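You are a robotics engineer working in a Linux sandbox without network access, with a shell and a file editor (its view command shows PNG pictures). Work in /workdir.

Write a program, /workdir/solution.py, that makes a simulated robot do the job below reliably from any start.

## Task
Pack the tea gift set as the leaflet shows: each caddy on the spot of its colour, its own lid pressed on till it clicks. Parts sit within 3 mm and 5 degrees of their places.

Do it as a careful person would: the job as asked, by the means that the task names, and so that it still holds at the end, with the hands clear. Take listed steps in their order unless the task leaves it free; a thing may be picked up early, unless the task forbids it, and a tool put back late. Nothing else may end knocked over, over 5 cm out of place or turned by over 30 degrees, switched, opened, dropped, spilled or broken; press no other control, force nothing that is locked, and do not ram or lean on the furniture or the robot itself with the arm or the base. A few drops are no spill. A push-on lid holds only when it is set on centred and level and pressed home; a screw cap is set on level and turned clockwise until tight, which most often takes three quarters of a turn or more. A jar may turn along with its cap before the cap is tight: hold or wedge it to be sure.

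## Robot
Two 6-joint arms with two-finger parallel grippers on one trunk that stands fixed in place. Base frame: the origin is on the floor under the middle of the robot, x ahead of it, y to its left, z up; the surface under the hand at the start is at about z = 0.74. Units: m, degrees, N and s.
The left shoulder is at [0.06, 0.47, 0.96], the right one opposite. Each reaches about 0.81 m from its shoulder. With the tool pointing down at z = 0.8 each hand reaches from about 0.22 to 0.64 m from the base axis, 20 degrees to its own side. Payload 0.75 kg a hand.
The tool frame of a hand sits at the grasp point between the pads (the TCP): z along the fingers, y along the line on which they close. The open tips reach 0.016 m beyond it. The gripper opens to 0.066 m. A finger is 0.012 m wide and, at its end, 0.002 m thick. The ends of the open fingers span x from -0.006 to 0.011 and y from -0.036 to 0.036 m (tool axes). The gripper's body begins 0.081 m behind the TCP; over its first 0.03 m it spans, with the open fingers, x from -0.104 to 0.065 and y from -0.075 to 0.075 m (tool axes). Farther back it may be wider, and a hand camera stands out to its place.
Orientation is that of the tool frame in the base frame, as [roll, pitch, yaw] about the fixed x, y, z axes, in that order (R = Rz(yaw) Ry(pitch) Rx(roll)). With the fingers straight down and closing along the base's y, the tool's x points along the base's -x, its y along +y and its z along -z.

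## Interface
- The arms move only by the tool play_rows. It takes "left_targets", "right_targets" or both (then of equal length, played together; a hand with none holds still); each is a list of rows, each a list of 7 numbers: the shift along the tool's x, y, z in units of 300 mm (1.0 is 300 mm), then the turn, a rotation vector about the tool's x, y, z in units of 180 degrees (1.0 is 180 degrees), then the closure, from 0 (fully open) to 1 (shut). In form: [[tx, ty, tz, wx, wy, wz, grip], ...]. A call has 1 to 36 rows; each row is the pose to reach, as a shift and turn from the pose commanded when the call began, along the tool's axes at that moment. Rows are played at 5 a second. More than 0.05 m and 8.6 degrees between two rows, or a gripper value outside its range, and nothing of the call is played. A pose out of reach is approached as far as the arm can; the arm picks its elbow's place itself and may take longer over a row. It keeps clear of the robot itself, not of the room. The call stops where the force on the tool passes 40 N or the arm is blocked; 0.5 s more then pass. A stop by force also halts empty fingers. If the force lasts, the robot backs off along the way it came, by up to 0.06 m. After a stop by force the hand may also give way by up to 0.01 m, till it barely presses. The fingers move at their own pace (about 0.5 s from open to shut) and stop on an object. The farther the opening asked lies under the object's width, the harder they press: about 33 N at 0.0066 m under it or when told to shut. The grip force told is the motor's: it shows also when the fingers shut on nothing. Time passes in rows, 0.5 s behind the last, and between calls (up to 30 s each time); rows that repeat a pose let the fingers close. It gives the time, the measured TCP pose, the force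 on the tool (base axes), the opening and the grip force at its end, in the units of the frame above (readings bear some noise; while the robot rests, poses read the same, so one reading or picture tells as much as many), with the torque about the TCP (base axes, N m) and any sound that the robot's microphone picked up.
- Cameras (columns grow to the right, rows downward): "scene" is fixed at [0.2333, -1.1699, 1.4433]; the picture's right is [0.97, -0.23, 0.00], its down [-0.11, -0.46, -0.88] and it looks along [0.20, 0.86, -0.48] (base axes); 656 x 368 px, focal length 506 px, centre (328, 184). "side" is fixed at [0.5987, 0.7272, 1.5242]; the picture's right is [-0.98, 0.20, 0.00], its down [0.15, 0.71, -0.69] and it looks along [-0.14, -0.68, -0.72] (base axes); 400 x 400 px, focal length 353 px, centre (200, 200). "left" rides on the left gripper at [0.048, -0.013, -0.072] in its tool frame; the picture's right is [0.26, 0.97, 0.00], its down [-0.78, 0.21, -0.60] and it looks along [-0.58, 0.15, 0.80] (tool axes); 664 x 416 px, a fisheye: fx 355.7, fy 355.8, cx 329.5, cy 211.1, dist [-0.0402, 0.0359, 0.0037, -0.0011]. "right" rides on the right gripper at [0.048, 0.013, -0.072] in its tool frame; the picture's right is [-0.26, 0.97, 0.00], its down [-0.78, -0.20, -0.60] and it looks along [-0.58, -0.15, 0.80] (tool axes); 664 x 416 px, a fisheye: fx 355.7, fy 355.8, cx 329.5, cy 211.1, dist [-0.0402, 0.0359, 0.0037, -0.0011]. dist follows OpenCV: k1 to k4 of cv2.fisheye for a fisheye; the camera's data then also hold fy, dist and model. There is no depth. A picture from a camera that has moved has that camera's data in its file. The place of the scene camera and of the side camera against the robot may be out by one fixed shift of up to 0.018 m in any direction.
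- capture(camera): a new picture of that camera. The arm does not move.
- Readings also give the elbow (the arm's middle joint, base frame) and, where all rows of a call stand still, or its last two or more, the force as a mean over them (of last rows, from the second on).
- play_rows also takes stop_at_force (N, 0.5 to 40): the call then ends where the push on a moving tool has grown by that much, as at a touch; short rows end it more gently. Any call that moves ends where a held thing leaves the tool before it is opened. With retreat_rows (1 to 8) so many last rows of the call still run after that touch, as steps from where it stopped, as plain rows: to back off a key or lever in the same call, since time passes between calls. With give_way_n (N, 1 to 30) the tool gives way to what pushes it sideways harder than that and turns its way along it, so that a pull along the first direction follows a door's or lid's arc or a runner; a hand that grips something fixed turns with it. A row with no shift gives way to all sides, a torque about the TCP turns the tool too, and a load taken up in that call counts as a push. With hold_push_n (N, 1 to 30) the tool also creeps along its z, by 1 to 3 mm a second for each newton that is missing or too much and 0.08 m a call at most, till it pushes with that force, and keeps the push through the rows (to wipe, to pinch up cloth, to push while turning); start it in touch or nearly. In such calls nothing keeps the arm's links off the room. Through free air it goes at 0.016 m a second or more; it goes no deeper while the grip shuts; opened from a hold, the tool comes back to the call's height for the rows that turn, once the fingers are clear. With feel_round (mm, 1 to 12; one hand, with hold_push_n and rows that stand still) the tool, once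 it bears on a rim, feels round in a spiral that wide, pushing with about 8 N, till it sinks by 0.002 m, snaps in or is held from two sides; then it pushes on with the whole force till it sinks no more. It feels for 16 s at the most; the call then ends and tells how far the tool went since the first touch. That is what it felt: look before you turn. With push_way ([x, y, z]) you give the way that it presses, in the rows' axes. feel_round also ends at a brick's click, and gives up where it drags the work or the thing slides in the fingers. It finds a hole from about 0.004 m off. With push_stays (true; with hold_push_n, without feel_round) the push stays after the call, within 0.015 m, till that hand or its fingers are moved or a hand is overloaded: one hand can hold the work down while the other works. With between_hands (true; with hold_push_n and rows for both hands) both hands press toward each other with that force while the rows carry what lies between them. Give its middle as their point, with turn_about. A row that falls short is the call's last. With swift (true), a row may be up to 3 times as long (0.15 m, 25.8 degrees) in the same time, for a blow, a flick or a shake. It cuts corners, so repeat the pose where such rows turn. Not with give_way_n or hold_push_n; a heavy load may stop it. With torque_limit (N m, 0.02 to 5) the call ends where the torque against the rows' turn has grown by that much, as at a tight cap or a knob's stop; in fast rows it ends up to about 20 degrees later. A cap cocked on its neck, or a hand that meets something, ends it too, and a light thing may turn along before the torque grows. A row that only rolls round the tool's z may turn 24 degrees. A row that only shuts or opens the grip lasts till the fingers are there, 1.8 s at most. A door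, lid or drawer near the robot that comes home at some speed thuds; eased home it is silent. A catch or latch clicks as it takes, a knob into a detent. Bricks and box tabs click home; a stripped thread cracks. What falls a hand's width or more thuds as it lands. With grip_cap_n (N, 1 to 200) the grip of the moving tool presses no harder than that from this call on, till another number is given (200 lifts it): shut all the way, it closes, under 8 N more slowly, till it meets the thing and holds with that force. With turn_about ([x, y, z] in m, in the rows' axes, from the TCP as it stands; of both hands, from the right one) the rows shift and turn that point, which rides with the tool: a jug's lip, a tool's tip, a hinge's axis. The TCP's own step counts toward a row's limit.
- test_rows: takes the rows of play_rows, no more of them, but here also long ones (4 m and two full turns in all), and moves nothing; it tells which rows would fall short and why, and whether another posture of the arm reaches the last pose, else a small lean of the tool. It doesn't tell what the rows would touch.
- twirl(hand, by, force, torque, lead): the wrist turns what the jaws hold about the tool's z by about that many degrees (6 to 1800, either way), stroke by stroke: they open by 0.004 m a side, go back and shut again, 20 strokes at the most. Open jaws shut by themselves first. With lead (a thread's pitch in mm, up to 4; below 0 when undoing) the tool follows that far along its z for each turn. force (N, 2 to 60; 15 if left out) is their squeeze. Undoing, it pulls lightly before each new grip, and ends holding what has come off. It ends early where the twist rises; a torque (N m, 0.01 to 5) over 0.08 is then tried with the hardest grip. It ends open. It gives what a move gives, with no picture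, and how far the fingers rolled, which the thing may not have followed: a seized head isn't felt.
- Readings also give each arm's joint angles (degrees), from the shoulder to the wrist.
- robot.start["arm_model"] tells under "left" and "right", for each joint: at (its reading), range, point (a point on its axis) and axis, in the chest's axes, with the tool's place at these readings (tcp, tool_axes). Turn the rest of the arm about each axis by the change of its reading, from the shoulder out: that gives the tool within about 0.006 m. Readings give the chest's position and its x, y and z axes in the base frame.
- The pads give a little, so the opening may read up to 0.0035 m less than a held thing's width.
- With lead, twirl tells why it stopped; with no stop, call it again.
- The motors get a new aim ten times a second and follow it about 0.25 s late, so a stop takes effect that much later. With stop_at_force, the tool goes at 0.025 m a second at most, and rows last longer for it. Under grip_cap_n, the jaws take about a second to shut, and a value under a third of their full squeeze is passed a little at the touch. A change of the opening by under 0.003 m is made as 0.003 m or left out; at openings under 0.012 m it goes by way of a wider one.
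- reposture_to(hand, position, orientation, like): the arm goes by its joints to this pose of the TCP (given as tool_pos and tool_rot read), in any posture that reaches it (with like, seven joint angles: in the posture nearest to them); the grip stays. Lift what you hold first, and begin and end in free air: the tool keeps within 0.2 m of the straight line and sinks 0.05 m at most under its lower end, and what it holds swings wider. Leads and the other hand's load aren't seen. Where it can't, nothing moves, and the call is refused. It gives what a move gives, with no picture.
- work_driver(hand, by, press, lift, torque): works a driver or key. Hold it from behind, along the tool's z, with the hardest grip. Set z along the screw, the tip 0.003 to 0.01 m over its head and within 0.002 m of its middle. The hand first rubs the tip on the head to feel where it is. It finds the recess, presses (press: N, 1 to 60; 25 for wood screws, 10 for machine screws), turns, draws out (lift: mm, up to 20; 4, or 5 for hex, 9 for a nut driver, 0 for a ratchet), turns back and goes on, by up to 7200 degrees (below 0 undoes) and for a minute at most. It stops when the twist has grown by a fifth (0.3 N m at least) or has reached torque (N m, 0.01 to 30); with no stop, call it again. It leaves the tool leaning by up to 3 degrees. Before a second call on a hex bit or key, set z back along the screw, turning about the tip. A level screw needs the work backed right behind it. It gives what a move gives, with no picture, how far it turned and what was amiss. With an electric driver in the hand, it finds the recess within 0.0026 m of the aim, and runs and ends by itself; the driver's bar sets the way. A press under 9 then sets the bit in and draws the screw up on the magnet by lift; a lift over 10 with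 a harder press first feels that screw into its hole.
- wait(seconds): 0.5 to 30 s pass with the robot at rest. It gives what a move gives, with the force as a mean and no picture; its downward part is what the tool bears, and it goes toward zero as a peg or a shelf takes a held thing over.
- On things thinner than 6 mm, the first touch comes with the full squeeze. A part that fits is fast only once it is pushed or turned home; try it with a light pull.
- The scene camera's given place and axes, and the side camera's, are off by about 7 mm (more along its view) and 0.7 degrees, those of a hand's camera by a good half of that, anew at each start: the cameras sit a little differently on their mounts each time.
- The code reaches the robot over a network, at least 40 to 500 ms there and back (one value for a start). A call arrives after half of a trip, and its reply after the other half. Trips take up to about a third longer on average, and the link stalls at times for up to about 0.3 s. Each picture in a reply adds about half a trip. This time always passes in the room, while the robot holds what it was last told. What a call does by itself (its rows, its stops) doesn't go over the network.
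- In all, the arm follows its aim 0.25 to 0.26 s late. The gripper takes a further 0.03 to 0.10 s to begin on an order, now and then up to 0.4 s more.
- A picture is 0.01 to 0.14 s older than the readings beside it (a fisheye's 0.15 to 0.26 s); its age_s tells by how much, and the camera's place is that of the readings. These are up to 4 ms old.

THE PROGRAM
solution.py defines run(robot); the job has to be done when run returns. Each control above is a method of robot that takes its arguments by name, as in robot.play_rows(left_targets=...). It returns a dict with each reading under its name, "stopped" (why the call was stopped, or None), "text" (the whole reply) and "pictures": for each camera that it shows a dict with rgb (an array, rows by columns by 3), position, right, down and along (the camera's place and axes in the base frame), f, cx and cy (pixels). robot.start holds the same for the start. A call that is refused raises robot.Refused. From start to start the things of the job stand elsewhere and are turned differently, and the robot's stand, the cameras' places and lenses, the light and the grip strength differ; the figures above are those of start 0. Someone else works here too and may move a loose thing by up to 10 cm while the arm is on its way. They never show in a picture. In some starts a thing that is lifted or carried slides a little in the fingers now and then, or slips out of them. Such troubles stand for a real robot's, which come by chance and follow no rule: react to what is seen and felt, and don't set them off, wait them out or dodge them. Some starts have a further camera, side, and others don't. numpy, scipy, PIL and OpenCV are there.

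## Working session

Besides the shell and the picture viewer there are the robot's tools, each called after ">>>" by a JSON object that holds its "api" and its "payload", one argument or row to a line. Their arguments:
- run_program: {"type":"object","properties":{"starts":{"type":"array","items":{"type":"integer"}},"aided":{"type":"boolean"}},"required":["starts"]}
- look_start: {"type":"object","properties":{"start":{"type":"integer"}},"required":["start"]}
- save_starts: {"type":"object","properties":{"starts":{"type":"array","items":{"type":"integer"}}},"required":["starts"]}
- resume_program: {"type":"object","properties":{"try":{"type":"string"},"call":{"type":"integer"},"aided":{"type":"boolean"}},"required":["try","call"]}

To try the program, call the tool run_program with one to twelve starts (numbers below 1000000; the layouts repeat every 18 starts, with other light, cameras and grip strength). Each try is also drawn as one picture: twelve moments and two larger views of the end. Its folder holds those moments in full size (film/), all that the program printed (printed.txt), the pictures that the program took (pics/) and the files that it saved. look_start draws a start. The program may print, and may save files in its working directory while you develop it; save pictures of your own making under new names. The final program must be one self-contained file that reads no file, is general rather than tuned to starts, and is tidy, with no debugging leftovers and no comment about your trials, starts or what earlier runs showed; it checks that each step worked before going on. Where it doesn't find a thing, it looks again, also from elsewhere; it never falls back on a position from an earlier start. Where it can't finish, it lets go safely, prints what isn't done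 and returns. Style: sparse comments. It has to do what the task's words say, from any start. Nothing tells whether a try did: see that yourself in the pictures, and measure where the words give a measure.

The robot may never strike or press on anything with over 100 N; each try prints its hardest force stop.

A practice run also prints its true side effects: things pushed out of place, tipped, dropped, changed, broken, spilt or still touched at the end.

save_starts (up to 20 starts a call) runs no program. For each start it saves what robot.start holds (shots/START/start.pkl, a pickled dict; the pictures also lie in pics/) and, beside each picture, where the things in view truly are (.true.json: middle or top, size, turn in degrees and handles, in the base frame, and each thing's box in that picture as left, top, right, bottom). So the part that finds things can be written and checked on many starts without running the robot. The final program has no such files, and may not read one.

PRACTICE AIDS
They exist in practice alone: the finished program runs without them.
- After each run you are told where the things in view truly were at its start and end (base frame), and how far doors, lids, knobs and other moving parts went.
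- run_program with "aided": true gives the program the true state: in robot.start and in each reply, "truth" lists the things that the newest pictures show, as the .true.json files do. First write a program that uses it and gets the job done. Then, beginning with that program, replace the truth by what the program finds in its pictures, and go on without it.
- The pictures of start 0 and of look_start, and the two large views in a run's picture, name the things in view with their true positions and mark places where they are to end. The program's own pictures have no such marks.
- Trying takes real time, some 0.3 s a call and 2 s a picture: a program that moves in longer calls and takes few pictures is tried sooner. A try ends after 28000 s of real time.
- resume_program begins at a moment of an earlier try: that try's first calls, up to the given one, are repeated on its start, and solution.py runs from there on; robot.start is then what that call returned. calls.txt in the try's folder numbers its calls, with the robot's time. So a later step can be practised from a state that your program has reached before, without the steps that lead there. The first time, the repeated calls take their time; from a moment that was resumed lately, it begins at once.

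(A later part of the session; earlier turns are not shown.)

```bash
cd /workdir && cat src/g_search.py src/h_plan.py
```

```text
# ---------------------------------------------------------------- finding things

ROOM = np.array([(0.26, -0.68), (0.84, 0.62)])


def lattice(low, high, step):
    return np.stack(np.meshgrid(*(np.arange(a, b, step) for a, b in zip(low, high))), -1).reshape(-1, 2)


def overhang(mat, places):
    """How far places lie outside the mat, and the outward direction."""
    local = (places - mat.T[:2, 3]) @ mat.T[:2, :2]
    outside = (local - np.clip(local, MAT.shape.low[:2], MAT.shape.high[:2])) @ mat.T[:2, :2].T
    return np.linalg.norm(outside, axis=-1), unit(outside)


def level_poses(places, yaws, z=MAT_Z):
    poses = np.repeat([pose(R=rot_z(yaw)) for yaw in yaws], len(places), 0)
    poses[:, :2, 3], poses[:, 2, 3] = np.tile(places, (len(yaws), 1)), z
    return poses


def over_tray(tray, places):
    return np.all(np.abs((places - tray.T[:2, 3]) @ tray.T[:2, :2]) < [0.068, 0.134], -1)


def ground(world, places):
    """The height of the table, the mat or the tray's floor."""
    return np.where(overhang(world.mat, places)[0] > 0, TABLE_Z, MAT_Z + FLOOR * MM * over_tray(world.tray, places))


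def standing_poses(kind, world, places):
    """Round things on their foot: level, or leaning over the mat's edge."""
    out, direction = overhang(world.mat, places)
    foot = kind.shape.cones[0, 4]
    leaning = (out > 0) & (out < foot)
    tilt = leaning * np.arcsin((MAT_Z - TABLE_Z) / (foot + out))
    poses = level_poses(places, [0], np.where(leaning, MAT_Z - out * np.tan(tilt), ground(world, places)))
    poses[:, :3, :3] = Rotation.from_rotvec(np.cross(UP, np.pad(direction, ((0, 0), (0, 1)))) * tilt[:, None]).as_matrix()
    return poses


def lying_poses(kind, world, places):
    lying = pose(R=rot_y(87 if kind is CUP else 90))
    yaws = range(0, 360, 20)
    return level_poses(places, yaws, np.tile(ground(world, places), len(yaws)) + 23.7 * MM) @ lying @ pose(-kind.shape.middle)


def tilt_of(T):
    return angle(T[:3, 2], UP)


def aligned(kind, target, T):
    """The pose that looks the same as target and is nearest to T."""
    if kind.round:
        return pose(target[:3, 3], swing(T[:3, 2], target[:3, 2]) @ T[:3, :3])
    return target if target[:3, 0] @ T[:3, 0] > 0 else target @ pose(R=rot_z(180))


def rest_spread(world, kind, T, across):
    """How uncertain a resting pose is; a thing that stands on flat ground can only be off along it."""
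    edge = overhang(world.mat, T[:2, 3] + 0.006 * DIRECTIONS[44:56, :2])[0] if kind.round else np.zeros(1)
    if edge.max() > 0 and edge.min() < 0.025 and tilt_of(T) < 45:
        return spread(across, across, 2.5, 7, 7, 1)
    if tilt_of(T) > 2.5 or (kind is not TRAY and T[2, 3] > ground(world, T[:2, 3]) + 2.5 * MM):
        return spread(across, across, 3, *[8 if kind.round else 2] * 3)
    return spread(across, across, 0.15, 0.1, 0.1, 1 if kind.round else across)


def candidates(world, kind, low, high):
    """Sets of poses in which the kind may rest within a rectangle, the likelier set first."""
    if kind is TRAY or kind is COVER:
        yield level_poses(lattice(low, high, 0.014), range(0, 360 if kind is TRAY else 180, 8))
    elif not kind.round:
        places = lattice(low, high, 0.005)
        yield level_poses(places[overhang(world.mat, places)[0] == 0], range(0, 180, 10))
    else:
        yield standing_poses(kind, world, lattice(low, high, 0.005))
        if kind.family != "lid":
            yield lying_poses(kind, world, lattice(low, high, 0.009))


def sharpen(views, kind, T):
    """The best-fitting level pose in the close neighbourhood of T."""
    for step in (3 * MM, 1.2 * MM):
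        near = level_poses(lattice((-2 * step,) * 2, (2.1 * step,) * 2, step) * [2, 1], np.arange(-3, 4) * step * 500, 0)
        T = T @ near[agreement(views, kind.shape, T @ near).argmax()]
    return T


def taken(points, others):
    """Which points lie within other things."""
    inside = np.zeros(len(points), bool)
    for other in others:
        if other.kind not in (TABLE, MAT, TRAY, *HOLDERS.values()):
            inside |= other.shape.distance(apply(inv(other.world), points)) < 6 * MM
    return inside


def settle_in(world, kind, views, T):
    """Fits the kind to the views from near T; gives the share of its edges that they show, and the pose."""
    thing = Thing(kind, T if kind.round else sharpen(views, kind, T))
    showing = [view for view in views if view.shows(thing) and norm(view.eye - thing.centre) < 0.5]
    reach = min(22, 3 + 1.8 / min([norm(view.eye - thing.centre) for view in showing], default=1))
    scene = [thing, *(other for other in world.standing() if other.kind is not TRAY or kind is not TRAY)]
    edges, _ = fit(showing, scene, {thing: reach}, [thing], rest_spread(world, kind, thing.T, 4))
    if kind.round and tilt_of(thing.T) < 45 and overhang(world.mat, thing.T[:2, 3])[0] > 0:
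        thing.T = standing_poses(kind, world, thing.T[None, :2, 3])[0]
        edges, _ = fit(showing, scene, {thing: 5}, [thing], spread(2, 2, 1, 3, 3, 1))
    return sum(edge.matched(1.8) for edge in edges) / (sum(edge.expected for edge in edges) + 15), thing.T


def likeliest(kind, views, T):
    """The kind's colour variant that the views bear out best at T."""
    variants = next((kinds.values() for kinds in (CADDIES, CLOSED, LIDS) if kind in kinds.values()), [kind])
    return max(variants, key=lambda variant: agreement(views, variant.shape, T[None])[0])


def sightings(world, kind, views, count=1, low=ROOM[0], high=ROOM[1]):
    """Up to count poses at which both colours and edges show a thing of the kind, the best first."""
    found = []
    for poses in candidates(world, kind, low, high):
        if len(poses) > 5000:
            poses = poses[~taken(poses[:, :3, :3] @ kind.shape.middle + poses[:, :3, 3], world.standing())]
            poses = poses[np.argsort(-agreement(views, kind.shape, poses, 6))[:4000]]
        middles = poses[:, :3, :3] @ kind.shape.middle + poses[:, :3, 3]
        scores = np.where(taken(middles, world.standing()), -1, agreement(views, kind.shape, poses))
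        for _ in range(2 * count + 2):
            if not np.any(scores > 0.005) or sum(share > 0.8 for _, share, _ in found) >= count:
                break
            best = scores.argmax()
            scores[np.linalg.norm(middles - middles[best], axis=1) < 0.03] = -1
            share, T = settle_in(world, kind, views, poses[best])
            if likeliest(kind, views, T) is kind:
                found.append((share + agreement(views, kind.shape, T[None])[0], share, T))
        if sum(share > 0.72 for _, share, _ in found) >= count:
            break
    best = []
    for _, share, T in sorted(found, key=lambda f: -f[0]):
        apart = all(norm(apply(T, kind.shape.middle) - apply(other, kind.shape.middle)) > 0.03 for other in best)
        if apart and share > (0.3 if kind in HOLDERS else 0.45):
            best.append(T)
    return best[:count]


# ---------------------------------------------------------------- grips and ways

TIP = np.array([(-1.2, 0, 16.75), (8.8, 0, 16.75)]) * MM
PALM_SKIN = PALM.skin(0.018)
FINGER_SKINS = {sign: shape.skin(0.006) for sign, shape in FINGERS.items()}


class Grip:
    """The hand's pose in a thing's frame, the thing's width there, and how much the grip is disliked."""

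    def __init__(self, R, point, width, cost, by_tips=True):
        self.T, self.width, self.cost = pose(np.multiply(point, MM) - R @ PAD, R), width * MM, cost
        if by_tips:
            self.T[2, 3] += point[2] * MM - apply(self.T, TIP)[:, 2].min()


def grips_for(kind, lying=False):
    def dislike(lean):
        return (lean / 50) ** 2 + 0.3 * (lean < 0)

    leans = (0, 10, 20, 28, 35, 41, 47, 53, -15, -30, -45)
    if kind is COVER:
        return [Grip(rot_x(across) @ tool(0, along), (0, 0, 98.5), 12, dislike(along) + (across / 35) ** 2, False)
                for along in (0, 15, 28, 40, 50, -20, -35) for across in (0, 15, -15, 28, -28, 38, -38)]
    if not kind.round:
        offsets = (33, -33, -50, -84, -100, -110, 100) if kind is LONG else (26, -26, -38, -48)
        return [Grip(tool(0, lean), (x, 0, z), 3, dislike(lean) + abs(x) / 100 + (z - 19) / 4)
                for lean in leans for x in offsets for z in (19, 23)[:1 + (lean > 40)]]
    width = 2000 * kind.shape.high[0] - (kind is CUP)
    grips = [Grip(tool(0, lean), (0, 0, 3 if kind.family == "lid" else 34), width, dislike(lean)) for lean in leans]
    if lying:
        grips += [Grip(tool(0, lean), (0, 0, 25), width, 1, False) for lean in (70, 90, 110, 130, -70, -90, -110, -130)]
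    return grips


def hand_skin(opening):
    """Points on the hand, and the room that each should keep."""
    points = np.vstack([PALM_SKIN, *(skin + [0, sign * opening / 2, 0] for sign, skin in FINGER_SKINS.items())])
    return points, 1 * MM + 0.045 * (TIP[0, 2] - points[:, 2])


class Obstacles:
    def __init__(self, bodies):
        self.bodies = [(inv(body.world), body.shape) for body in bodies]

    def slack(self, T, points, margins):
        """The least room beyond their margins that points carried at T keep, up to 2 cm."""
        points, least = apply(T, points), 0.02
        low, high = points.min(0), points.max(0)
        for back, shape in self.bodies:
            centre, extent = apply(back, (low + high) / 2), np.abs(back[:3, :3]) @ (high - low) / 2 + 0.03
            if np.all(centre + extent > shape.low) and np.all(centre - extent < shape.high):
                local = apply(back, points)
                near = np.all((local > shape.low - 0.03) & (local < shape.high + 0.03), 1)
                if near.any():
                    least = min(least, (shape.distance(local[near]) - margins[near]).min())
        return least


def awkwardness(q):
    """Grows near the wrist's singularity, the ends of the joints' ranges and the end of the reach."""
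    over = np.maximum([(26 - q[4] / DEG) / 14, (abs(q[5]) / DEG - 125) / 40, (abs(q[3]) / DEG - 100) / 40,
                       (42 - q[2] / DEG) / 14, (q[2] / DEG - 135) / 20], 0)
    return np.square(over).sum() + 0.25 * (q[3] / (90 * DEG)) ** 2 + 0.05 * abs(q[5])


def backed(T, distance):
    return T @ pose([0, 0, -distance])


def reachable(arm, T):
    """T, drawn toward the shoulder as far as the reach asks."""
    wrist = backed(T, LINKS[5, 2])[:3, 3] - arm.base[:3, 3]
    return shifted(T, -unit(wrist * [1, 1, 0]) * 1.1 * max(0.0, norm(wrist) - SPAN + 0.005))


def opening_for(width):
    return min(OPEN, width + 0.016)


def stance(arm, kind, T, hold, width, rise, obstacles, grace=0.0):
    """The cost and pose of the best way to have the hand at hold on the kind at T, with room to come and go."""
    options = []
    for yaw in range(0, 360, 15 if kind.round else 180):
        hand = T @ pose(R=rot_z(yaw)) @ hold
        if hand[2, 2] < -0.3 and norm(backed(hand, LINKS[5, 2])[:3, 3] - arm.base[:3, 3]) < SPAN:
            joints = [arm.joints(hand, 0.003 - grace), arm.joints(shifted(hand, rise * UP), 0.002 - grace),
                      arm.joints(reachable(arm, backed(hand, 0.06)))]
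            if all(q is not None for q in joints):
                options.append((sum(map(awkwardness, joints)) / 3, hand))
    best, skin = (np.inf, None), hand_skin(opening_for(width))
    for cost, hand in sorted(options, key=lambda option: option[0]):
        if cost >= best[0]:
            break
        room = obstacles.slack(hand, *skin)
        for later in (backed(hand, 0.02), backed(hand, 0.045), shifted(hand, 0.025 * UP)):
            room = room if room < -grace else min(room, obstacles.slack(later, *skin))
        ample = 1.5 * MM if kind.family == "lid" else 4 * MM
        cost += np.square(max(0.0, 1 - room / ample))
        if room >= -grace and cost < best[0]:
            best = cost, hand
    return best


def smooth(u):
    u = np.clip(u, 0, 1)
    return u * u * (3 - 2 * u)


def paced(path, step):
    """The joint path cut into rows that start and end gently."""
    path = np.array(path)
    places = np.array([chain(q)[2][:3, 3] for q in path])
    effort = np.maximum(np.linalg.norm(np.diff(places, axis=0), axis=1) / step,
                        (np.abs(np.diff(path, axis=0)) / [1, 1, 1, 1.3, 1.3, 1.5]).max(1) / (150 * step * DEG))
    total = np.concatenate([[0], np.cumsum(effort + 1e-6)])
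    marks = eased(math.ceil(total[-1]) + 1) * total[-1]
    return list(np.column_stack([np.interp(marks, total, column) for column in path.T]))


def arcs(arm, end):
    """Joint paths to end, the flattest first; a held thing only turns about the vertical where it can."""
    first, last = arm.true(arm.q), arm.true(end)
    change = last[:3, :3] @ first[:3, :3].T
    tipping = swing(change.T @ UP, UP)
    twist = heading((change @ tipping.T)[:, 0])
    u = np.linspace(0, 1, 41)[1:]
    for lift in (0, 4, 9, 15, 23, 33, 45):
        progress = smooth((u - 0.15) / 0.7) if lift else u
        path = arm.q + np.outer(progress, end - arm.q)
        path[:, 1] -= lift * DEG * smooth(u / 0.3) * smooth((1 - u) / 0.3)
        if not arm.held:
            yield list(path)
            continue
        for turn in (twist, twist - math.copysign(360, twist)):
            level = []
            for q, share in zip(path, progress):
                R = rot_z(share * turn) @ rot(share * rotvec(tipping)) @ first[:3, :3]
                level.append(arm.joints(backed(pose(backed(arm.true(q), LINKS[5, 2])[:3, 3], R), -LINKS[5, 2]), -0.004))
            if all(q is not None for q in level) and np.abs(np.diff(level, axis=0)).max() < 35 * DEG:
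                yield level


def way_to(arm, T, obstacles):
    """Joint rows that take the hand and its load to T through free air, or None."""
    end = arm.joints(T)
    if end is None:
        return None
    points, margins = hand_skin(arm.width)
    if arm.held:
        load = apply(arm.held.T, arm.held.shape.skin(0.015))
        points, margins = np.vstack([points, load]), np.concatenate([margins, np.full(len(load), 2 * MM)])
    ends = [(H[:3, 3], obstacles.slack(H, points, margins) - 3 * MM, apply(H, points)[:, 2].min() - 3 * MM)
            for H in (arm.true(arm.q), T)]
    for path in arcs(arm, end):
        for q in path[::2] + path[1::2]:
            H = arm.true(q)
            need = min(0.014, *(room + 0.15 * norm(H[:2, 3] - at[:2]) for at, room, _ in ends))
            floor = min(MAT_Z + 0.075, *(low + max(0.0, norm(H[:2, 3] - at[:2]) - 0.025) for at, _, low in ends))
            if apply(H, points)[:, 2].min() < floor or obstacles.slack(H, points, margins) < need:
                break
        else:
            return paced([arm.q, *path], 0.025 if arm.held else 0.035)
    return None


def viewpoint(arm, target, distance, turn=0, lean=0, roll=0, floor=0.14):
    """A pose from which the hand's camera sees the target, with the hand at least floor above the mat."""
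    for extra in range(0, 60, 5):
        R = tool(heading(target - arm.shoulder) + turn, lean + extra, roll)
        T = pose(target - distance * R @ rot_y(-24) @ UP - R @ arm.mount[:3, 3], R)
        T[2, 3] += max(0.0, MAT_Z + floor - apply(T, hand_skin(OPEN)[0])[:, 2].min())
        if arm.joints(T, 0.004) is not None:
            return T
    return None


class Hop:
    """One pick and place: which arm takes a thing how, and where it goes."""

    def __init__(self, cost, arm, grip, hand, target, final):
        self.cost, self.arm, self.grip, self.hand, self.target, self.final = cost, arm, grip, hand, target, final


def rise_for(kind, packed):
    """How far a thing goes straight up from, or down to, its place."""
    if kind is COVER:
        return 0.072 if packed else 0.03
    return 0.042 if packed and kind.family != "lid" else 0.03


def free_places(world, thing):
    """Level places on the mat with room around them for a round thing."""
    places = apply(world.mat.T, np.pad(lattice((-0.15, -0.42), (0.151, 0.421), 0.025), ((0, 0), (0, 1))))
    room = np.full(len(places), 0.06)
    for other in world.standing(thing):
        if other.kind not in (TABLE, MAT):
            for height in (0.006, 0.03):
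                room = np.minimum(room, other.shape.distance(apply(inv(other.world), places + height * UP)))
    return places[room > 0.036], room[room > 0.036]


def route(world, thing, goal, whim):
    """The first hop of the best way to the goal: straight there, or to a place where a better grip can be had."""
    kind, lying = thing.kind, tilt_of(thing.T) > 45
    obstacles, grips = Obstacles(world.standing(thing)), grips_for(kind, lying)
    keys = [(arm, grip) for arm in world.arms for grip in grips]
    dislike = {key: key[1].cost + whim() for key in keys}

    def rated(T, among, packed=False):
        rating = {key: stance(key[0], kind, T, key[1].T, key[1].width, rise_for(kind, packed), obstacles) for key in among}
        return dict(sorted(((key, value) for key, value in rating.items() if value[1] is not None),
                           key=lambda item: item[1][0] + dislike[item[0]]))

    there = rated(goal, keys, True)
    here = rated(thing.T, keys if kind.round else there, over_tray(world.tray, thing.centre[:2]))
    best = min((Hop(here[key][0] + there[key][0] + dislike[key], *key, here[key][1], goal, True)
                for key in here if key in there and not lying), key=lambda hop: hop.cost, default=None)
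    if not kind.round or not here or not there or (best and best.cost < 2.5):
        return best
    places, room = free_places(world, thing)
    strain = sum(np.maximum(np.linalg.norm(places - key[0].shoulder, axis=1) - 0.58, 0) ** 2
                 for key in (next(iter(here)), next(iter(there))))
    righting = [key for key in here if abs(tilt_of(key[1].T) - 180) < 60]
    tried = []
    for place in places[np.argsort(20 * strain - 10 * room + 0.3 * np.linalg.norm(places - thing.centre, axis=1))]:
        if len(tried) == 14 or (best and len(tried) >= 5):
            break
        if any(norm(place - other) < 0.04 for other in tried):
            continue
        tried.append(place)
        if righting:
            targets, firsts, seconds = [pose(place)], righting[:6], list(there)[:3]
        else:
            targets = lying_poses(kind, world, place[None, :2])[::3]
            firsts, seconds = list(here)[:3], [key for key in keys if 115 < tilt_of(key[1].T) < 140]
        for target in targets:
            put, taken_up = rated(target, firsts), rated(target, seconds)
            if put and taken_up:
                onward = min(value[0] + dislike[key] + there.get(key, [0])[0] for key, value in taken_up.items())
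                for key, (cost, _) in put.items():
                    cost += here[key][0] + 0.5 * dislike[key] + onward + 1.5
                    if best is None or cost < best.cost:
                        best = Hop(cost, *key, here[key][1], target, False)
    return best
```

```bash
cd /workdir && cat src/i_skills.py src/j_job.py
```

```text
# ---------------------------------------------------------------- looking round

class Trouble(Exception):
    """A step that didn't work out and may be tried again."""


def must(condition, otherwise):
    if not condition:
        raise Trouble(otherwise)


WANTED = {COVER: 1, LONG: 1, SHORT: 3, **dict.fromkeys([*CADDIES.values(), *LIDS.values()], 1), CUP: 4}


def coverage(view, points, bodies=(), steep=0.8):
    """How well the view shows points past the fingers and other bodies, from 0 to 1."""
    distance, rays = np.linalg.norm(points - view.eye, axis=1), unit(points - view.eye)
    clear = view.inside(view.project(points), 25) & (view.cast(rays, bodies)[0] > distance)
    return clear * np.minimum(0.33 / distance, 1) ** 2 * np.clip(-rays[:, 2] / steep, 0, 1) ** 2


class Scout(World):
    """Moves the hands through free air and finds the things with their cameras."""

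    def __init__(self, robot):
        super().__init__(robot)
        self.unseen = [Thing(UNSEEN, pose())]
        self.parked, self.wanted = set(), dict(WANTED)
        self.random = np.random.default_rng(1)
        self.first_views = {arm: self.view(arm, robot.start["pictures"][arm.side]) for arm in self.arms}

    def obstacles(self, arm):
        other = self.other(arm)
        return Obstacles(self.standing() + self.unseen + other.body() + [other.held] * bool(other.held))

    def travel(self, arm, T):
        self.park(self.other(arm))
        self.go(arm, T)

    def go(self, arm, T):
        if not arm.synced:
            arm.sync()
        path = way_to(arm, T, self.obstacles(arm))
        must(path, f"the {arm.side} hand has no free way")
        self.parked.discard(arm)
        must(arm.follow(path, hold=3), f"the {arm.side} arm was stopped on its way")

    def park(self, arm):
        if arm not in self.parked:
            self.go(arm, pose(arm.shoulder + [0.25, 0, 0.05], tool(0, 0)))
            self.parked.add(arm)

    def reach(self, arm, T):
        """Goes to a viewpoint, if there is a way."""
        if T is None or not way_to(arm, T, Obstacles(self.standing() + self.unseen)):
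            return False
        arm.grip = arm.grip if arm.held else 0.0
        self.travel(arm, T)
        return True

    def vantage(self, eye, thing):
        """Brings a hand's camera to where it sees the thing well, a flat one from the side; tells whether it could."""
        other = self.other(eye)
        if not other.held:
            self.park(other)
        obstacles, skin = self.obstacles(eye), hand_skin(OPEN)[0]
        points = apply(thing.world, self.random.permutation(thing.shape.skin(0.03))[:60])
        screens = other.body() + [near for near in self.standing(thing) if norm(near.centre - thing.centre) < 0.12]

        def worth(T):
            view = self.first_views[eye].moved(T)
            toward = unit(thing.centre - view.eye)
            facing = -toward[2] if thing.kind.round or thing.kind is TRAY else abs(toward @ thing.world[:3, 1])
            seen = coverage(view, points + 3 * MM * UP, screens, 0.3).mean() * 0.27 / norm(thing.centre - view.eye)
            return seen * (0.3 + facing) - 0.1 * awkwardness(eye.joints(T))

        low, high = (0.22 if other.held else 0.17, -60, -10, -20), (0.36, 60, 45, 20)
        hands = [viewpoint(eye, thing.centre, *self.random.uniform(low, high), 0.1) for _ in range(90)]
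        hands = [T for T in hands if T is not None and obstacles.slack(T, skin, np.full(len(skin), 0.025)) > 0
                 and eye.sign * (T[1, 3] - other.hand.T[1, 3]) > 0.1]
        for T in sorted(hands, key=worth, reverse=True)[:5]:
            if worth(T) > 0.05 and way_to(eye, T, obstacles):
                eye.grip = 0.0
                self.go(eye, T)
                return True
        return False

    def visit(self, arm, place, *how):
        return self.reach(arm, viewpoint(arm, np.array([*place[:2], MAT_Z]), *how))

    def find_tray(self, arm):
        for place in ((0.55, -0.03), (0.55, -0.2), (0.55, 0.15), (0.42, -0.03)):
            if not self.visit(arm, place, 0.36, 10 * arm.sign):
                continue
            view = self.view(arm)
            view.weigh()
            found = sightings(self, TRAY, [view], 1, (0.35, -0.4), (0.8, 0.35))
            if not found:
                continue
            if self.tray is None:
                self.tray = self.add(TRAY, found[0], spread(40, 40, 0.01, 0.001, 0.001, 5))
                self.mat = self.add(MAT, found[0] @ pose([-0.055, 0, 0]), spread(4, 4, 0.01, 0.001, 0.001, 0.5), self.tray)
                self.surroundings += [Thing(kind, pose(), self.mat) for kind in (TABLE, LEAFLET)]
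            elif self.tray.lost:
                self.replace_tray(found[0])
            self.anchor(view, self.tray, found[0][:3, 3])
            self.learn(view)
            if self.tray.matched > 0.6 * self.tray.expected:
                return view
        raise Trouble("the tray is not to be seen")

    def replace_tray(self, T):
        """The tray has been found elsewhere; what is packed in it has gone along."""
        move = aligned(TRAY, T, self.tray.T) @ inv(self.tray.T)
        for thing in self.things:
            if thing is self.tray or thing.packed:
                thing.T, thing.lost = move @ thing.T, False
        self.jolt(5)

    def calibrate(self, arm):
        """Learns the arm's errors from views of the tray in very different postures."""
        self.fit_camera(self.first_views[arm])
        views = [self.find_tray(arm)]
        for aside, distance, turn, lean, roll in ((0, 0.27, -35, -5, 0), (0, 0.24, 35, 10, 0),
                                                  (0.03, 0.2, 0, 30, 20), (0.05, 0.17, -10, 0, -20)):
            if self.visit(arm, self.tray.centre + [0, arm.sign * aside, 0], distance, arm.sign * turn, lean, roll):
                views.append(self.look(arm))
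        return views

    def sweep(self, arm, places, views=(), distance=0.31):
        """Takes further views till each place has been seen well about twice."""
        points = np.column_stack([places, np.full(len(places), MAT_Z + 0.02)])
        seen = sum((coverage(view, points) for view in views), np.zeros(len(points)))
        hands = [viewpoint(arm, target, distance, *self.random.uniform((-45, -25, -25), (45, 15, 25)))
                 for target in self.random.choice(points, 150)]
        hands = [T for T in hands if T is not None and awkwardness(arm.joints(T)) < 2]
        gains = np.array([coverage(self.first_views[arm].moved(T), points) for T in hands]).reshape(-1, len(points))
        chosen, taken_now = [], []
        while len(gains) and len(chosen) < 9:
            worth = (np.sqrt(np.minimum(seen + gains, 1.8)) - np.sqrt(np.minimum(seen, 1.8))).sum(1)
            best = worth.argmax()
            if worth[best] < min(4, 0.05 * len(points)):
                break
            chosen.append(hands[best])
            seen += gains[best]
            gains[[norm(T[:3, 3] - hands[best][:3, 3]) < 0.07 for T in hands]] = 0
        while chosen:
            T = chosen.pop(np.argmin([np.abs(arm.joints(T, -0.01) - arm.q).max() for T in chosen]))
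            if self.reach(arm, T):
                taken_now.append(self.look(arm))
        return taken_now

    def area(self, arm):
        """The arm's half of the mat and of the table round it."""
        ys = sorted([-0.02 * arm.sign, 0.54 * arm.sign])
        return apply(self.mat.T, np.pad(lattice((-0.2, ys[0]), (0.27, ys[1]), 0.03), ((0, 0), (0, 1))))[:, :2]

    def spot_colours(self, views):
        """The colours of the tray's spots, from its left end on."""
        spots = apply(self.tray.T, [[ROW * MM, (1.5 - k) * PITCH * MM, FLOOR * MM] for k in range(4)])
        off = np.zeros((4, 4))
        for view in views:
            pixels = view.project(spots)
            seen = view.inside(pixels) & (view.cast(view.rays(pixels), [self.tray])[1] == MATERIAL["spot"])
            misfits = misfit(tones(view.sample(pixels))[:, None], [MATERIAL[colour] for colour in COLOURS])
            off += seen[:, None] * np.minimum(misfits, 30)
        return [COLOURS[k] for k in min(itertools.permutations(range(4)), key=lambda order: off[range(4), order].sum())]

    def missing(self):
        counts = {kind: count - sum(thing.kind is kind and not thing.lost for thing in self.things)
                  for kind, count in self.wanted.items()}
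        return {kind: count for kind, count in counts.items() if count > 0}

    def discover(self, views, *within):
        """Searches the views for all that is missing."""
        for view in views:
            view.frame.parent.T = view.arm.true(view.q)
            view.weigh()
            view.mask([thing for thing in self.things if not thing.lost and thing.kind is not MAT and view.shows(thing)])
        for kind, count in self.missing().items():
            for T in sightings(self, kind, views, count, *within):
                lost = [thing for thing in self.things if thing.kind is kind and thing.lost]
                thing = min(lost, key=lambda other: norm(other.T[:3, 3] - T[:3, 3]), default=None)
                if thing is None:
                    thing = self.add(kind, T, rest_spread(self, kind, T, 4))
                    if kind in HOLDERS:
                        thing.holder = self.add(HOLDERS[kind], T, rest_spread(self, kind, T, 4))
                thing.T, thing.lost, thing.packed = T, False, False
                self.reset(thing, rest_spread(self, kind, T, 4))
                for view in views:
                    view.mask([thing])

    def survey(self):
        views = []
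        for arm in self.arms:
            views += self.calibrate(arm)
            views += self.sweep(arm, self.area(arm), views)
        self.discover(views)
        for view in views:
            self.learn(view)
        self.colours = self.spot_colours(views)
        self.search()
        self.unseen = []

    def search(self):
        """Looks for whatever is missing: first round where it last was, then everywhere."""
        for thing in self.things:
            if thing.lost:
                last = thing.centre[:2]
                arm = min(self.arms, key=lambda arm: norm(arm.shoulder[:2] - last))
                near = lattice(last - 0.12, last + 0.121, 0.03)
                self.discover(self.sweep(arm, near[np.linalg.norm(near - last, axis=1) < 0.125], (), 0.26),
                              last - 0.17, last + 0.17)
        for arm in 2 * self.arms:
            if self.missing():
                self.discover(self.sweep(arm, self.area(arm)))


# ---------------------------------------------------------------- the job

ALLOWED = 1.9 * MM


class Place(Frame):
    """Where a thing of a kind belongs, and the thing that was packed there."""

    def __init__(self, kind, parent, x, y, z, yaw=0):
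        super().__init__(pose(np.multiply([x, y, z], MM), rot_z(yaw)), parent)
        self.kind, self.thing, self.failures = kind, None, 0

    @property
    def filled(self):
        return self.thing is not None and self.thing.packed is self


class Packer(Handler):
    def __init__(self, robot):
        super().__init__(robot)
        self.steps = []

    def read_tray(self):
        """Lays out the leaflet's steps, each a list of places."""
        rows = [(1.5 - k) * PITCH for k in range(4)]
        caddies = [Place(CADDIES[colour], self.tray, ROW, y, FLOOR) for colour, y in zip(self.colours, rows)]
        self.steps = [[Place(LONG, self.tray, 0, 0, FLOOR, 90)],
                      [Place(SHORT, self.tray, 0, y, FLOOR) for y in (-PITCH, 0, PITCH)],
                      caddies,
                      [Place(LIDS[place.kind.colour], place, 0, 0, 47.5) for place in caddies],
                      [Place(CUP, self.tray, -ROW, y, FLOOR) for y in rows[::-1]],
                      [Place(COVER, self.tray, 0, 0, FLOOR, 90)]]

    def unfilled(self):
        return [place for step in self.steps for place in step if not place.filled]

    def sits(self, thing, place):
        """Whether the thing is in its place; where that is in doubt, it is looked at again."""
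        eyes = sorted(self.arms, key=lambda arm: norm(arm.shoulder - thing.centre))
        for eye in (None, *eyes):
            if eye and self.vantage(eye, thing):
                self.loosen(thing, spread(3, 3, 4, 3, 3, 1))
                self.look(eye)
            _, up, turn = misplacement(thing, place)
            if thing.share > 0.45 and abs(up) < 3 * MM and turn < 4:
                self.level(thing, place.world[2, 3])
                if misplacement(thing, place)[0] < ALLOWED:
                    return True
        thing.lost = thing.share < 0.3
        return False

    def audit(self):
        """Looks the packed things over; one that has left its place is loose again."""
        places = [place for step in self.steps for place in step if place.filled and place.thing in self.things]
        doubtful = set()
        for eye in self.arms:
            if places and self.vantage(eye, self.tray):
                self.jolt(0.5)
                self.follow_tray(self.look(eye))
                doubtful |= {place for place in places if place.thing.expected > 25 and place.thing.share < 0.3}
        for place in places:
            if place in doubtful or misplacement(place.thing, place)[0] > ALLOWED:
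                place.thing.expected = place.thing.matched = 0
                place.thing.packed = self.sits(place.thing, place) and place

    def close(self, arm, spot):
        """The held lid has clicked onto the spot's caddy: from now on they are one thing."""
        lid, caddy = arm.held, spot.thing
        self.things.remove(lid)
        self.wanted.update({lid.kind: 0, caddy.kind: 0, CLOSED[lid.kind.colour]: 1})
        caddy.kind = spot.kind = CLOSED[lid.kind.colour]
        caddy.T = inv(arm.hand.T) @ pose([*lid.world[:2, 3], caddy.T[2, 3]])
        caddy.shape, caddy.parent, caddy.packed, arm.held = caddy.kind.shape, arm.hand, False, caddy
        self.reset(caddy, slide_spread(caddy, 0.3))
        self.check_hold(arm)
        self.set_down(arm, spot, 1 * MM)

    def fetch(self, place):
        """Brings a thing home on the place, by way of others where the grip has to change; gives the arm."""
        kind = place.kind
        target = Frame(pose(place.T[:3, 3]), place.parent.thing) if kind.family == "lid" else place
        for _ in range(5):
            if any(thing.lost for thing in self.things) or kind in self.missing():
                self.search()
            loose = [thing for thing in self.things if thing.kind is kind and not (thing.packed or thing.lost)]
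            must(loose, f"the {kind.name} is not to be seen")
            for thing in sorted(loose, key=lambda thing: norm(thing.T[:3, 3] - target.world[:3, 3])):
                hop = route(self, thing, target.world, lambda: self.random.uniform(0, 0.2 * place.failures))
                if hop:
                    break
            must(hop, f"there is no way to pack the {kind.name}")
            self.pick(thing, hop)
            self.deliver(hop.arm, target if hop.final else Frame(hop.target), hop.final)
            if hop.final:
                return hop.arm
            self.release(hop.arm, Frame(hop.target))
        raise Trouble(f"the {kind.name} doesn't get to its place")

    def pack(self, place):
        arm = self.fetch(place)
        place.thing = arm.held
        if place.kind.family == "lid":
            place.thing.packed, place = place, place.parent
            self.close(arm, place)
        self.release(arm, place)
        place.thing.packed = self.sits(place.thing, place) and place
        must(place.filled, f"the {place.kind.name} doesn't sit in its place")

    def work(self):
        self.survey()
        self.read_tray()
        sure = True
        while self.unfilled():
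            step = next(step for step in self.steps if not all(place.filled for place in step))
            place = min((place for place in step if not place.filled), key=lambda place: place.failures)
            try:
                self.tidy()
                if not sure:
                    self.audit()
                    sure = True
                    continue
                self.pack(place)
                sure = [place.kind for place in self.unfilled()] != [COVER]
            except Trouble:
                place.failures, sure = place.failures + 1, False
                if place.failures > 7:
                    raise

    def finish(self):
        try:
            self.tidy()
            for arm in self.arms:
                self.park(arm)
        except Trouble as trouble:
            print("The hands may not be clear:", trouble)


def run(robot):
    packer = Packer(robot)
    try:
        packer.work()
    except Trouble as trouble:
        print(f"Stopped, as {trouble}. Not packed:", ", ".join(p.kind.name for p in packer.unfilled()) or "anything")
    packer.finish()
```

```bash
cd /workdir && cat src/k_hands.py exp/log.py; cat st.sh mk.sh ed.py
```

```text
# ---------------------------------------------------------------- picking and placing

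def misplacement(thing, target):
    """How far a thing is from a place: across, in height at its highest end, and in degrees."""
    T = thing.world
    home = aligned(thing.kind, target.world, T)
    off = apply(T, thing.shape.middle) - apply(home, thing.shape.middle)
    size = thing.shape.high[:2]
    return norm(off[:2]), off[2] + np.abs(T[2, :2]) @ size * (not thing.kind.round), norm(gap(T, home)[3:]) / DEG


def pinched(kind, T):
    """A pose in the hand's frame after the closing fingers have centred the thing."""
    if kind in HOLDERS:
        grip, turn = PAD, swing(T[:3, 1], [0, np.sign(T[1, 1]), 0])
        return pose(grip + turn @ (T[:3, 3] - grip) * [1, 0, 1], turn @ T[:3, :3])
    origin, axis = (T[:3, 3], T[:3, 2]) if kind.round else (apply(T, [0, 0, 0.1003]), T[:3, 0])
    grip, turn = origin + axis * (axis @ (PAD - origin)), swing(axis, axis * [1, 0, 1])
    return pose(grip * [1, 0, 1] + turn @ (T[:3, 3] - grip), turn @ T[:3, :3])


def slide_spread(thing, amount=1.0):
    """How a held thing may have slid and swung about the pads."""
    carry, stiff = carrying(thing.T[:3, 3] - PAD), 0.4 if thing.kind in HOLDERS else 1.5
    return amount ** 2 * carry @ spread(2, 0.3, 2, stiff, 4, stiff) @ carry.T


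class Handler(Scout):
    """Picks things up and sets them down, watching them all the while."""

    def watch(self, arm, thing):
        """Looks at a loose thing; whatever has gone from its place is marked as lost."""
        self.loosen(thing, rest_spread(self, thing.kind, thing.T, 1.5 if thing.kind.round else 0.4) / 2)
        view = self.look(arm)
        if thing.share < 0.6:
            self.loosen(thing, rest_spread(self, thing.kind, thing.T, 8))
            self.learn(view)
        for other in self.things:
            near = other.kind in self.wanted and not other.packed and norm(other.centre - view.eye) < 0.25
            other.lost |= near and other.expected > 60 and other.share < 0.15
        thing.lost = thing.share < 0.4
        must(not any(other.lost for other in self.things if other.expected or other is thing), "something has moved")

    def pick(self, thing, hop):
        arm, width, hold = hop.arm, hop.grip.width, inv(thing.T) @ hop.hand
        if thing.kind in HOLDERS and self.vantage(arm, thing):
            self.watch(arm, thing)
        top = apply(thing.T, thing.shape.skin(0.05))[:, 2].max()
        depth = (top - apply(hop.hand, TIP)[:, 2].min() + 5 * MM) / -hop.hand[2, 2]
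        far = backed(hop.hand, min(depth + 0.03, 0.075))
        far[2, 3] += max(0.0, MAT_Z + 0.07 - apply(far, TIP)[:, 2].min())
        arm.grip = closure(OPEN if thing.kind.round else opening_for(width) + 0.015)
        self.travel(arm, reachable(arm, far))
        self.watch(arm, thing)
        self.confirm(arm, thing, hold, width)
        arm.grip, arm.low = closure(opening_for(width)), True
        must(arm.move(reachable(arm, backed(thing.T @ hold, min(depth, 0.05)))), "the approach was stopped")
        self.watch(arm, thing)
        self.confirm(arm, thing, hold, width)
        must(arm.settle(thing.T @ hold, 1.3 * MM, 1.5 * MM), "the approach was stopped")
        must(norm(arm.miss(thing.T @ hold)) < 4 * MM, "the fingers met something")
        arm.jaws(width - 0.008)
        must(abs(arm.width - width) < min(7 * MM, 0.8 * width), f"the fingers missed the {thing.kind.name}")
        rise, thing.origin = rise_for(thing.kind, over_tray(self.tray, thing.centre[:2])), thing.T
        thing.T, thing.parent, thing.packed = pinched(thing.kind, inv(arm.hand.T) @ thing.T), arm.hand, False
        arm.held, arm.span = thing, arm.width
        self.reset(thing, slide_spread(thing, 0.4))
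        must(arm.move(reachable(arm, shifted(arm.hand.T, rise * UP)), 0.012), "the lift was stopped")
        arm.low = False
        self.check_hold(arm)

    def confirm(self, arm, thing, hold, width):
        """Makes sure that a planned grip still has room."""
        hand = thing.T @ hold
        room = Obstacles(self.standing(thing)).slack(hand, *hand_skin(opening_for(width)))
        must(arm.joints(hand) is not None and room > -1 * MM, f"the {thing.kind.name} needs another grip")

    def check_hold(self, arm):
        """Sees how the thing now sits in the fingers, also with the other hand's camera if that is at hand."""
        thing, helper = arm.held, self.other(arm)
        must(arm.holds(), f"the {thing.kind.name} has slipped out")
        self.loosen(thing, slide_spread(thing, 0.3))
        for eye in [arm] * (thing.kind not in HOLDERS) + [helper] * (helper not in self.parked):
            view = self.look(eye)
            self.follow_tray(view)
            self.follow_slide(arm, view)
            must(thing.share > 0.25, f"the {thing.kind.name} isn't seen in the hand")

    def follow_tray(self, view):
        tray = self.tray
        if tray.expected > 60 and tray.share < 0.3 and norm(tray.centre - view.eye) < 0.3:
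            self.jolt(6)
            self.learn(view)
            tray.lost = tray.share < 0.2
            must(not tray.lost, "the tray has moved")

    def follow_slide(self, arm, view):
        """A slide in the fingers is believed only if it fits the picture much better."""
        thing = arm.held
        starts = [thing.T]
        if thing.share < 0.6:
            view.weigh()
            slides = np.array([pose(PAD + [x, 0, z], rot_y(turn)) @ pose(-PAD) @ thing.T
                               for x, z in lattice((-0.02, -0.02), (0.021, 0.021), 0.004) for turn in range(-40, 41, 4)])
            starts.append(slides[agreement([view], thing.shape, arm.hand.T @ slides).argmax()])
        for T in starts:
            slid = Thing(thing.kind, T, arm.hand)
            scene = [slid, *(other for other in self.scene(view) if other is not thing)]
            edges = fit([view], scene, {slid: 25}, [slid], slide_spread(slid, 2))[0][0]
            if edges.matched() > max(1.2 * thing.matched + 5, 0.55 * edges.expected):
                thing.T = slid.T
                self.reset(thing, slide_spread(thing, 0.5))
                self.learn(view)

    def over(self, arm, target, height):
        """The hand's pose that has its load at a height over the target."""
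        thing = arm.held
        return shifted(aligned(thing.kind, target.world, thing.world), height * UP) @ inv(thing.T)

    def carry(self, arm, target, rise):
        """Brings the held thing over the target, in a stance from which it can be set down."""
        thing = arm.held
        for _ in range(3):
            obstacles = Obstacles(self.standing())
            hand = stance(arm, thing.kind, target.world, inv(thing.T), arm.width, rise, obstacles, 1.5 * MM)[1]
            must(hand is not None, f"the {thing.kind.name} can't be set down in this grip")
            self.travel(arm, shifted(hand, rise * UP))
            if not thing.kind.round and arm.holds():
                self.vantage(self.other(arm), thing)
            self.check_hold(arm)
            hand = self.over(arm, target, 0)
            if arm.joints(hand) is not None and obstacles.slack(hand, *hand_skin(opening_for(arm.width))) > -2 * MM:
                return
        raise Trouble(f"the {thing.kind.name} keeps sliding")

    def line_up(self, arm, target, height, within):
        for slack in (1.3, 1.3, 1.5, 2):
            must(arm.settle(self.over(arm, target, height), within, 1.5 * MM), "the descent was stopped")
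            self.check_hold(arm)
            if arm.miss(self.over(arm, target, height))[0] < slack * within:
                return
        raise Trouble(f"the {arm.held.kind.name} can't be lined up")

    def lowered(self, arm, target, height):
        """Like over, but keeping the fine turn of the wrist."""
        marks = arm.marks().mean(0)
        return shifted(arm.hand.T, apply(self.over(arm, target, height), marks) - apply(arm.hand.T, marks))

    def set_down(self, arm, target, within):
        """Slides the held thing onto the target in light touch."""
        must(arm.settle(self.over(arm, target, -1 * MM), within, 2.2 * MM, free=False), "the descent was stopped")

    def slot_in(self, arm, target, above, entered):
        thing = arm.held
        self.line_up(arm, target, above, 0.9 * MM)
        must(arm.move(self.lowered(arm, target, entered), 0.004, free=False), "the descent was stopped")
        self.jolt(0.4)
        self.check_hold(arm)
        must(misplacement(thing, target)[1] < entered + 6 * MM, f"the {thing.kind.name} doesn't go in")
        for force in (3, 4, 6):
            must(arm.press(self.over(arm, target, 0), force, thing.T[:3, 3]), "the descent was stopped")
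            self.jolt(0.5)
            self.check_hold(arm)
            home = misplacement(thing, target)[1] < 3 * MM
            arm.rest()
            if home:
                return
        raise Trouble(f"the {thing.kind.name} jams")

    def press_on(self, arm, target):
        self.line_up(arm, target, 12.5 * MM, 0.8 * MM)
        lid, home = arm.held, self.lowered(arm, target, 0)
        arm.sounds = ""
        for force in (12, 20, 27):
            if arm.clicked() or not arm.press(home, force, lid.T[:3, 3]):
                break
        self.jolt(0.4)
        must(arm.clicked(), f"the {lid.kind.name} doesn't click")
        arm.rest()

    def place(self, arm, target, final):
        kind = arm.held.kind
        self.carry(arm, target, rise_for(kind, final))
        arm.low = True
        if final and kind.family == "lid":
            self.press_on(arm, target)
        elif kind in HOLDERS:
            self.slot_in(arm, target, *((0.035, 0.022) if final else (0.016, 0.005)))
        elif final and kind is COVER:
            self.slot_in(arm, target, 0.037, 0.022)
        else:
            self.line_up(arm, target, 5 * MM, 2.5 * MM)
            self.set_down(arm, target, 1 * MM if final else 3 * MM)

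    def deliver(self, arm, target, final):
        """Brings the held thing home on the target, trying again as long as it stays in the hand."""
        for _ in range(2):
            try:
                return self.place(arm, target, final)
            except Trouble:
                self.recover(arm)
                if not arm.held:
                    raise
        self.place(arm, target, final)

    def set_aside(self, arm):
        """Puts the held thing down where there is room, or else back where it was."""
        thing, obstacles = arm.held, Obstacles(self.standing())
        targets = [thing.origin]
        if thing.kind.round:
            places = free_places(self, thing)[0]
            places = places[np.argsort(np.abs(np.linalg.norm(places - arm.shoulder, axis=1) - 0.47))][:40]
            targets = [pose(place) for place in places] + list(lying_poses(thing.kind, self, places[:6, :2])[::5])
        for T in targets:
            if stance(arm, thing.kind, T, inv(thing.T), arm.width, rise_for(thing.kind, False), obstacles)[1] is not None:
                self.deliver(arm, Frame(T), False)
                return self.release(arm, Frame(T))
        raise Trouble(f"the {thing.kind.name} can't be put down")

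    def release(self, arm, target):
        thing, T = arm.held, arm.held.world
        arm.jaws(opening_for(arm.width + 2 * MM))
        thing.parent, arm.held = None, None
        thing.T = aligned(thing.kind, target.world, T)
        thing.T[:2, 3] = T[:2, 3]
        self.reset(thing, spread(1.5, 1.5, 2, 2, 2, 1) if tilt_of(T) < 45 else spread(5, 5, 2, 8, 8, 8))
        self.withdraw(arm)
        self.jolt(0.3)
        for eye in (arm, self.other(arm)):
            if eye not in self.parked:
                self.look(eye)

    def withdraw(self, arm):
        must(arm.move(reachable(arm, backed(arm.hand.T, 0.05)), 0.012), "the hand can't draw back")
        arm.low = False

    def recover(self, arm):
        """After a trouble: gives up a lost load, and gets the hand and what it holds into free air."""
        if arm.held and not arm.holds():
            thing, arm.held = arm.held, None
            thing.T, thing.parent, thing.lost = thing.world, None, True
        if arm.low and arm.held:
            arm.move(reachable(arm, shifted(arm.hand.T, 0.035 * UP)), 0.012, free=False)
        elif arm.low:
            arm.jaws(min(OPEN, arm.width + 0.016))
            self.withdraw(arm)
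        arm.low = False
        if self.tray.lost:
            self.find_tray(min(self.arms, key=lambda eye: bool(eye.held)))

    def tidy(self):
        """Gets both hands empty and into free air."""
        for arm in self.arms:
            self.recover(arm)
            if arm.held:
                self.set_aside(arm)


# ---- dev only
import pickle, os, re, time, traceback
np.set_printoptions(precision=1, suppress=True, linewidth=200)
START = int((re.findall(r'start(\d+)', os.getcwd()) or [0])[-1])
import sys
def tag(name):
    f=sys._getframe(2); N=[]
    while f: N.append(f.f_code.co_name); f=f.f_back
    return (name,*[n for n in N[::-1] if n in ('survey','search','pick','place','recover','inspect','watch','travel','settle','jaws','check_hold','carry','line_up','press','rest','release','withdraw','park','sync','sits','vantage','audit')])
class Rec:
    def __init__(s, r): s.r, s.start, s.log, s.truth, s.t = r, r.start, [], {}, 0
    def __getattr__(s, n):
        def call(**k):
            try: rep = getattr(s.r, n)(**k)
            except s.r.Refused as e:
                say('REFUSED', n, e); raise
            s.log.append((n, k, {**rep, 'tag': tag(n), 'pictures': {c: {a: b for a, b in p.items() if a != 'rgb'} for c, p in (rep.get('pictures') or {}).items()}}))
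            s.t = rep.get('time', s.t)
            if rep.get('truth'): s.truth = rep['truth']
            if rep.get('stopped'): say('STOP', n, rep['stopped'])
            extra = [l for l in rep['text'].split('\n') if not re.match(r'\s*(time|left[_ ]|right[_ ]|chest|picture|truth|(left|right) joints allow|$)', l)]
            if extra and n != 'capture': say('TEXT', ' | '.join(extra)[:160])
            return rep
        return call if n != 'Refused' else s.r.Refused
OUT = open('dev.txt', 'w') if 'NOFILE' not in globals() else None
def say(*a):
    line = f'[{POS.i if "POS" in globals() else len(REC.log)} {REC.t:.0f}s] ' + ' '.join(map(str, a))
    if OUT: OUT.write(line + '\n'); OUT.flush()
    else: print(line)
def mmdeg(g): return np.r_[g[:3] / MM, g[3:] / DEG].round(1)
def wrap(cls, name, after=None, before=None):
    f = getattr(cls, name)
    def g(self, *a, **k):
        b = before(self, *a, **k) if before else None
        try: r = f(self, *a, **k)
        except Trouble as e:
            pass
            raise
        if after: after(self, b, r, *a, **k)
        return r
    setattr(cls, name, g)
def truth_gap(w, th):
    C = [t for t in REC.truth or [] if all(x in t['name'] for x in th.kind.name.split()) and ('lid' in t['name']) == (th.kind.family == 'lid')]
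    if not C: return ''
    o = w.tray.T[:3, 3] + 0; true = np.array([.54 + .05 * round((o[0] - .54) / .05), -.02 + .05 * round((o[1] + .02) / .05), MAT_Z])
    c = apply(inv(w.tray.T), th.centre) + true; t = min(C, key=lambda t: norm(t['centre'] - c))
    return f"est-true {((c - t['centre']) / MM).round(1)} tilt {tilt_of(th.world):.1f}/{t['tilt']}"
def held_state(w, b, r, arm):
    th = arm.held; say(' hold', f'{th.matched}/{th.expected}', 'moved', mmdeg(gap(th.T, b)), f'w {arm.width * 1e3:.1f}', truth_gap(w, th))
def released(w, b, r, arm, target):
    say(' released', f'{b.matched}/{b.expected}', 'off', mmdeg(gap(b.T, aligned(b.kind, target.world, b.T))), truth_gap(w, b))
wrap(Handler, 'pick', before=lambda w, th, hop: say('PICK', th.kind.name, hop.arm.side, f'lean {180 - tilt_of(hop.grip.T):.0f} x {hop.grip.T[0, 3] * 1e3:.0f} cost {hop.cost:.1f}', 'final' if hop.final else f'relay {(hop.target[:3, 3] * 1e3).round()}', 'at', (th.centre * 1e3).round(), 'q', (hop.arm.joints(hop.hand) / DEG).round()))
wrap(Handler, 'watch', before=lambda w, arm, th: th.T, after=lambda w, b, r, arm, th: say(' watch', f'{th.matched}/{th.expected}', 'moved', mmdeg(gap(th.T, b)), truth_gap(w, th)))
wrap(Handler, 'check_hold', before=lambda w, arm: arm.held.T, after=held_state)
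wrap(Handler, 'release', before=lambda w, arm, t: arm.held, after=released)
wrap(Packer, 'read_tray', after=lambda w, b, r: say('MAT', mmdeg(gap(w.mat.T, w.tray.T @ pose([-.055, 0, 0]))), w.colours, 'worst', sorted([(truth_gap(w, t), t.kind.name) for t in w.things if t.kind in w.wanted and truth_gap(w, t)], key=lambda e: -max(abs(float(x)) for x in re.findall(r'-?[\d.]+', e[0].split('[')[1].split(']')[0])))[:3]))
wrap(Packer, 'finish', before=lambda w: say('FINISH', 'unfilled', [p.kind.name for p in w.unfilled()], 'failures', sum(p.failures for s in w.steps for p in s), 'tray moved', w.tray and mmdeg(gap(w.tray.T, w.mat.T @ pose([.055, 0, 0])))))
wrap(Packer, 'sits', after=lambda w, b, r, th, goal: say('SITS' if r else 'NOT SEATED', th.kind.name, np.array(misplacement(th, goal)) * [1e3, 1e3, 1], f'{th.matched}/{th.expected}', truth_gap(w, th)))
_must = must
def must(c, o):
    if not c: say('TROUBLE', o)
    _must(c, o)
wrap(Scout, 'discover', before=lambda w, *a: (set(t for t in w.things if not t.lost), time.process_time()), after=lambda w, b, r, *a: say('FOUND', [(t.kind.name[:8], *(t.centre[:2] * 1e3).round().astype(int).tolist(), round(tilt_of(t.T))) for t in w.things if t not in b[0] and not t.lost and t.kind in w.wanted], 'missing', [k.name for k in w.missing()], f'{time.process_time() - b[1]:.0f}s'))
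wrap(Arm, 'settle', before=lambda a, *x, **k: len(REC.log), after=lambda a, b, r, T, *x, **k: say('  settle', len(REC.log) - b, np.array(a.miss(T)) / MM, mmdeg(gap(a.hand.T, T))[3:]))
wrap(Scout, 'vantage', after=lambda w, b, r, arm, th: say(' vantage', arm.side, th.kind.name, r, (arm.hand.T[:3, 3] * 1e3).round()))
wrap(Packer, 'audit', after=lambda w, b, r: say('AUDIT', [(p.kind.name[:7], round(misplacement(p.thing, p)[0] * 1e3, 1), f'{p.thing.matched}/{p.thing.expected}') for s in w.steps for p in s if p.thing in w.things]))
wrap(Arm, 'press', after=lambda a, b, r, T, F, p: say('  press', F, mmdeg(gap(a.hand.T, T)), 'F', a.reply.get(a.side + '_mean force'), 'q', (a.q / DEG).round()))
wrap(Arm, 'rest', before=lambda a: a.hand.T, after=lambda a, b, r: say('  rest', mmdeg(gap(a.hand.T, b))))
wrap(Arm, 'jaws', before=lambda a, o: a.hand.T, after=lambda a, b, r, o: say('  jaws', f'{o * 1e3:.0f} -> {a.width * 1e3:.1f}', a.reply[a.side + '_finger_force'], mmdeg(gap(a.hand.T, b))))
_run = run
def run(robot):
    global REC
    REC = Rec(robot)
    try: _run(REC)
    except Exception:
        say('CRASH', ' / '.join(l.strip() for l in traceback.format_exc().split('\n') if 'File' in l or l[:1] not in ' ')[-700:]); print('CRASH')
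    finally:
        if OUT: pickle.dump((robot.start, REC.log), open('calls.pkl', 'wb')); pickle.dump(SNAPS, open('snaps.pkl', 'wb'))
SNAPS = []
def kind_key(th):
    return next((k for k, v in globals().items() if v is th.kind), None) or next(f'{n}[{k!r}]' if n != 'HOLDERS' else f'HOLDERS[{"LONG" if k is LONG else "SHORT"}]' for n in ('CADDIES', 'CLOSED', 'LIDS', 'HOLDERS') for k, v in globals()[n].items() if v is th.kind)
def snap(w, b, r, view):
    if not hasattr(view, 'call'): return
    held = [a.held for a in w.arms]
    SNAPS.append(dict(call=view.call, now=POS.i if 'POS' in globals() else len(REC.log), side=view.arm.side, gain=view.gain, camera=view.frame.T, hand=view.frame.parent.T, fingers=[f.T for f in view.fingers],
                      other=[f.world for f in w.other(view.arm).body()], things=[(kind_key(t), t.world, t.expected, t.matched, t in held, bool(t.packed), t.lost) for t in w.surroundings + w.things]))
wrap(World, 'learn', after=snap)
wrap(World, 'view', after=lambda w, b, r, *a: setattr(r, 'call', POS.i if 'POS' in globals() else len(REC.log)))
#!/bin/bash
for r in runs/$1*; do echo "== $r"; grep -E "TROUBLE|NOT SEATED|STOP|CRASH|FINISH|REFUSED|FOUND" $r/dev.txt | tail -n +2 | sed 's/the commanded pose is now the measured one//; s/play_rows stopped in //' | cut -c1-${2:-150} | awk '{k=$0; sub(/^\[[^]]*\] /,"",k); if(k!=p) print; p=k}' | head -${3:-14}; done
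#!/bin/bash
# usage: mk.sh parts... (names in src/ or paths) -> solution.py
cd /workdir; : > solution.py
for p in "$@"; do if [ -f src/$p.py ]; then cat src/$p.py >> solution.py; else cat $p >> solution.py; fi; done
python -c "import ast;ast.parse(open('/workdir/solution.py').read())" && wc -l solution.py
def edit(path, *pairs):
    p='/workdir/src/'+path+'.py' if '/' not in path else '/workdir/'+path; s=open(p).read()
    for a,b in zip(pairs[::2],pairs[1::2]):
        if isinstance(a,tuple):
            i=s.index(a[0]); j=s.index(a[1],i) if a[1] else len(s); s=s[:i]+b+s[j:]; continue
        assert s.count(a)==1,(path,a,s.count(a))
        s=s.replace(a,b)
    open(p,'w').write(s)
```

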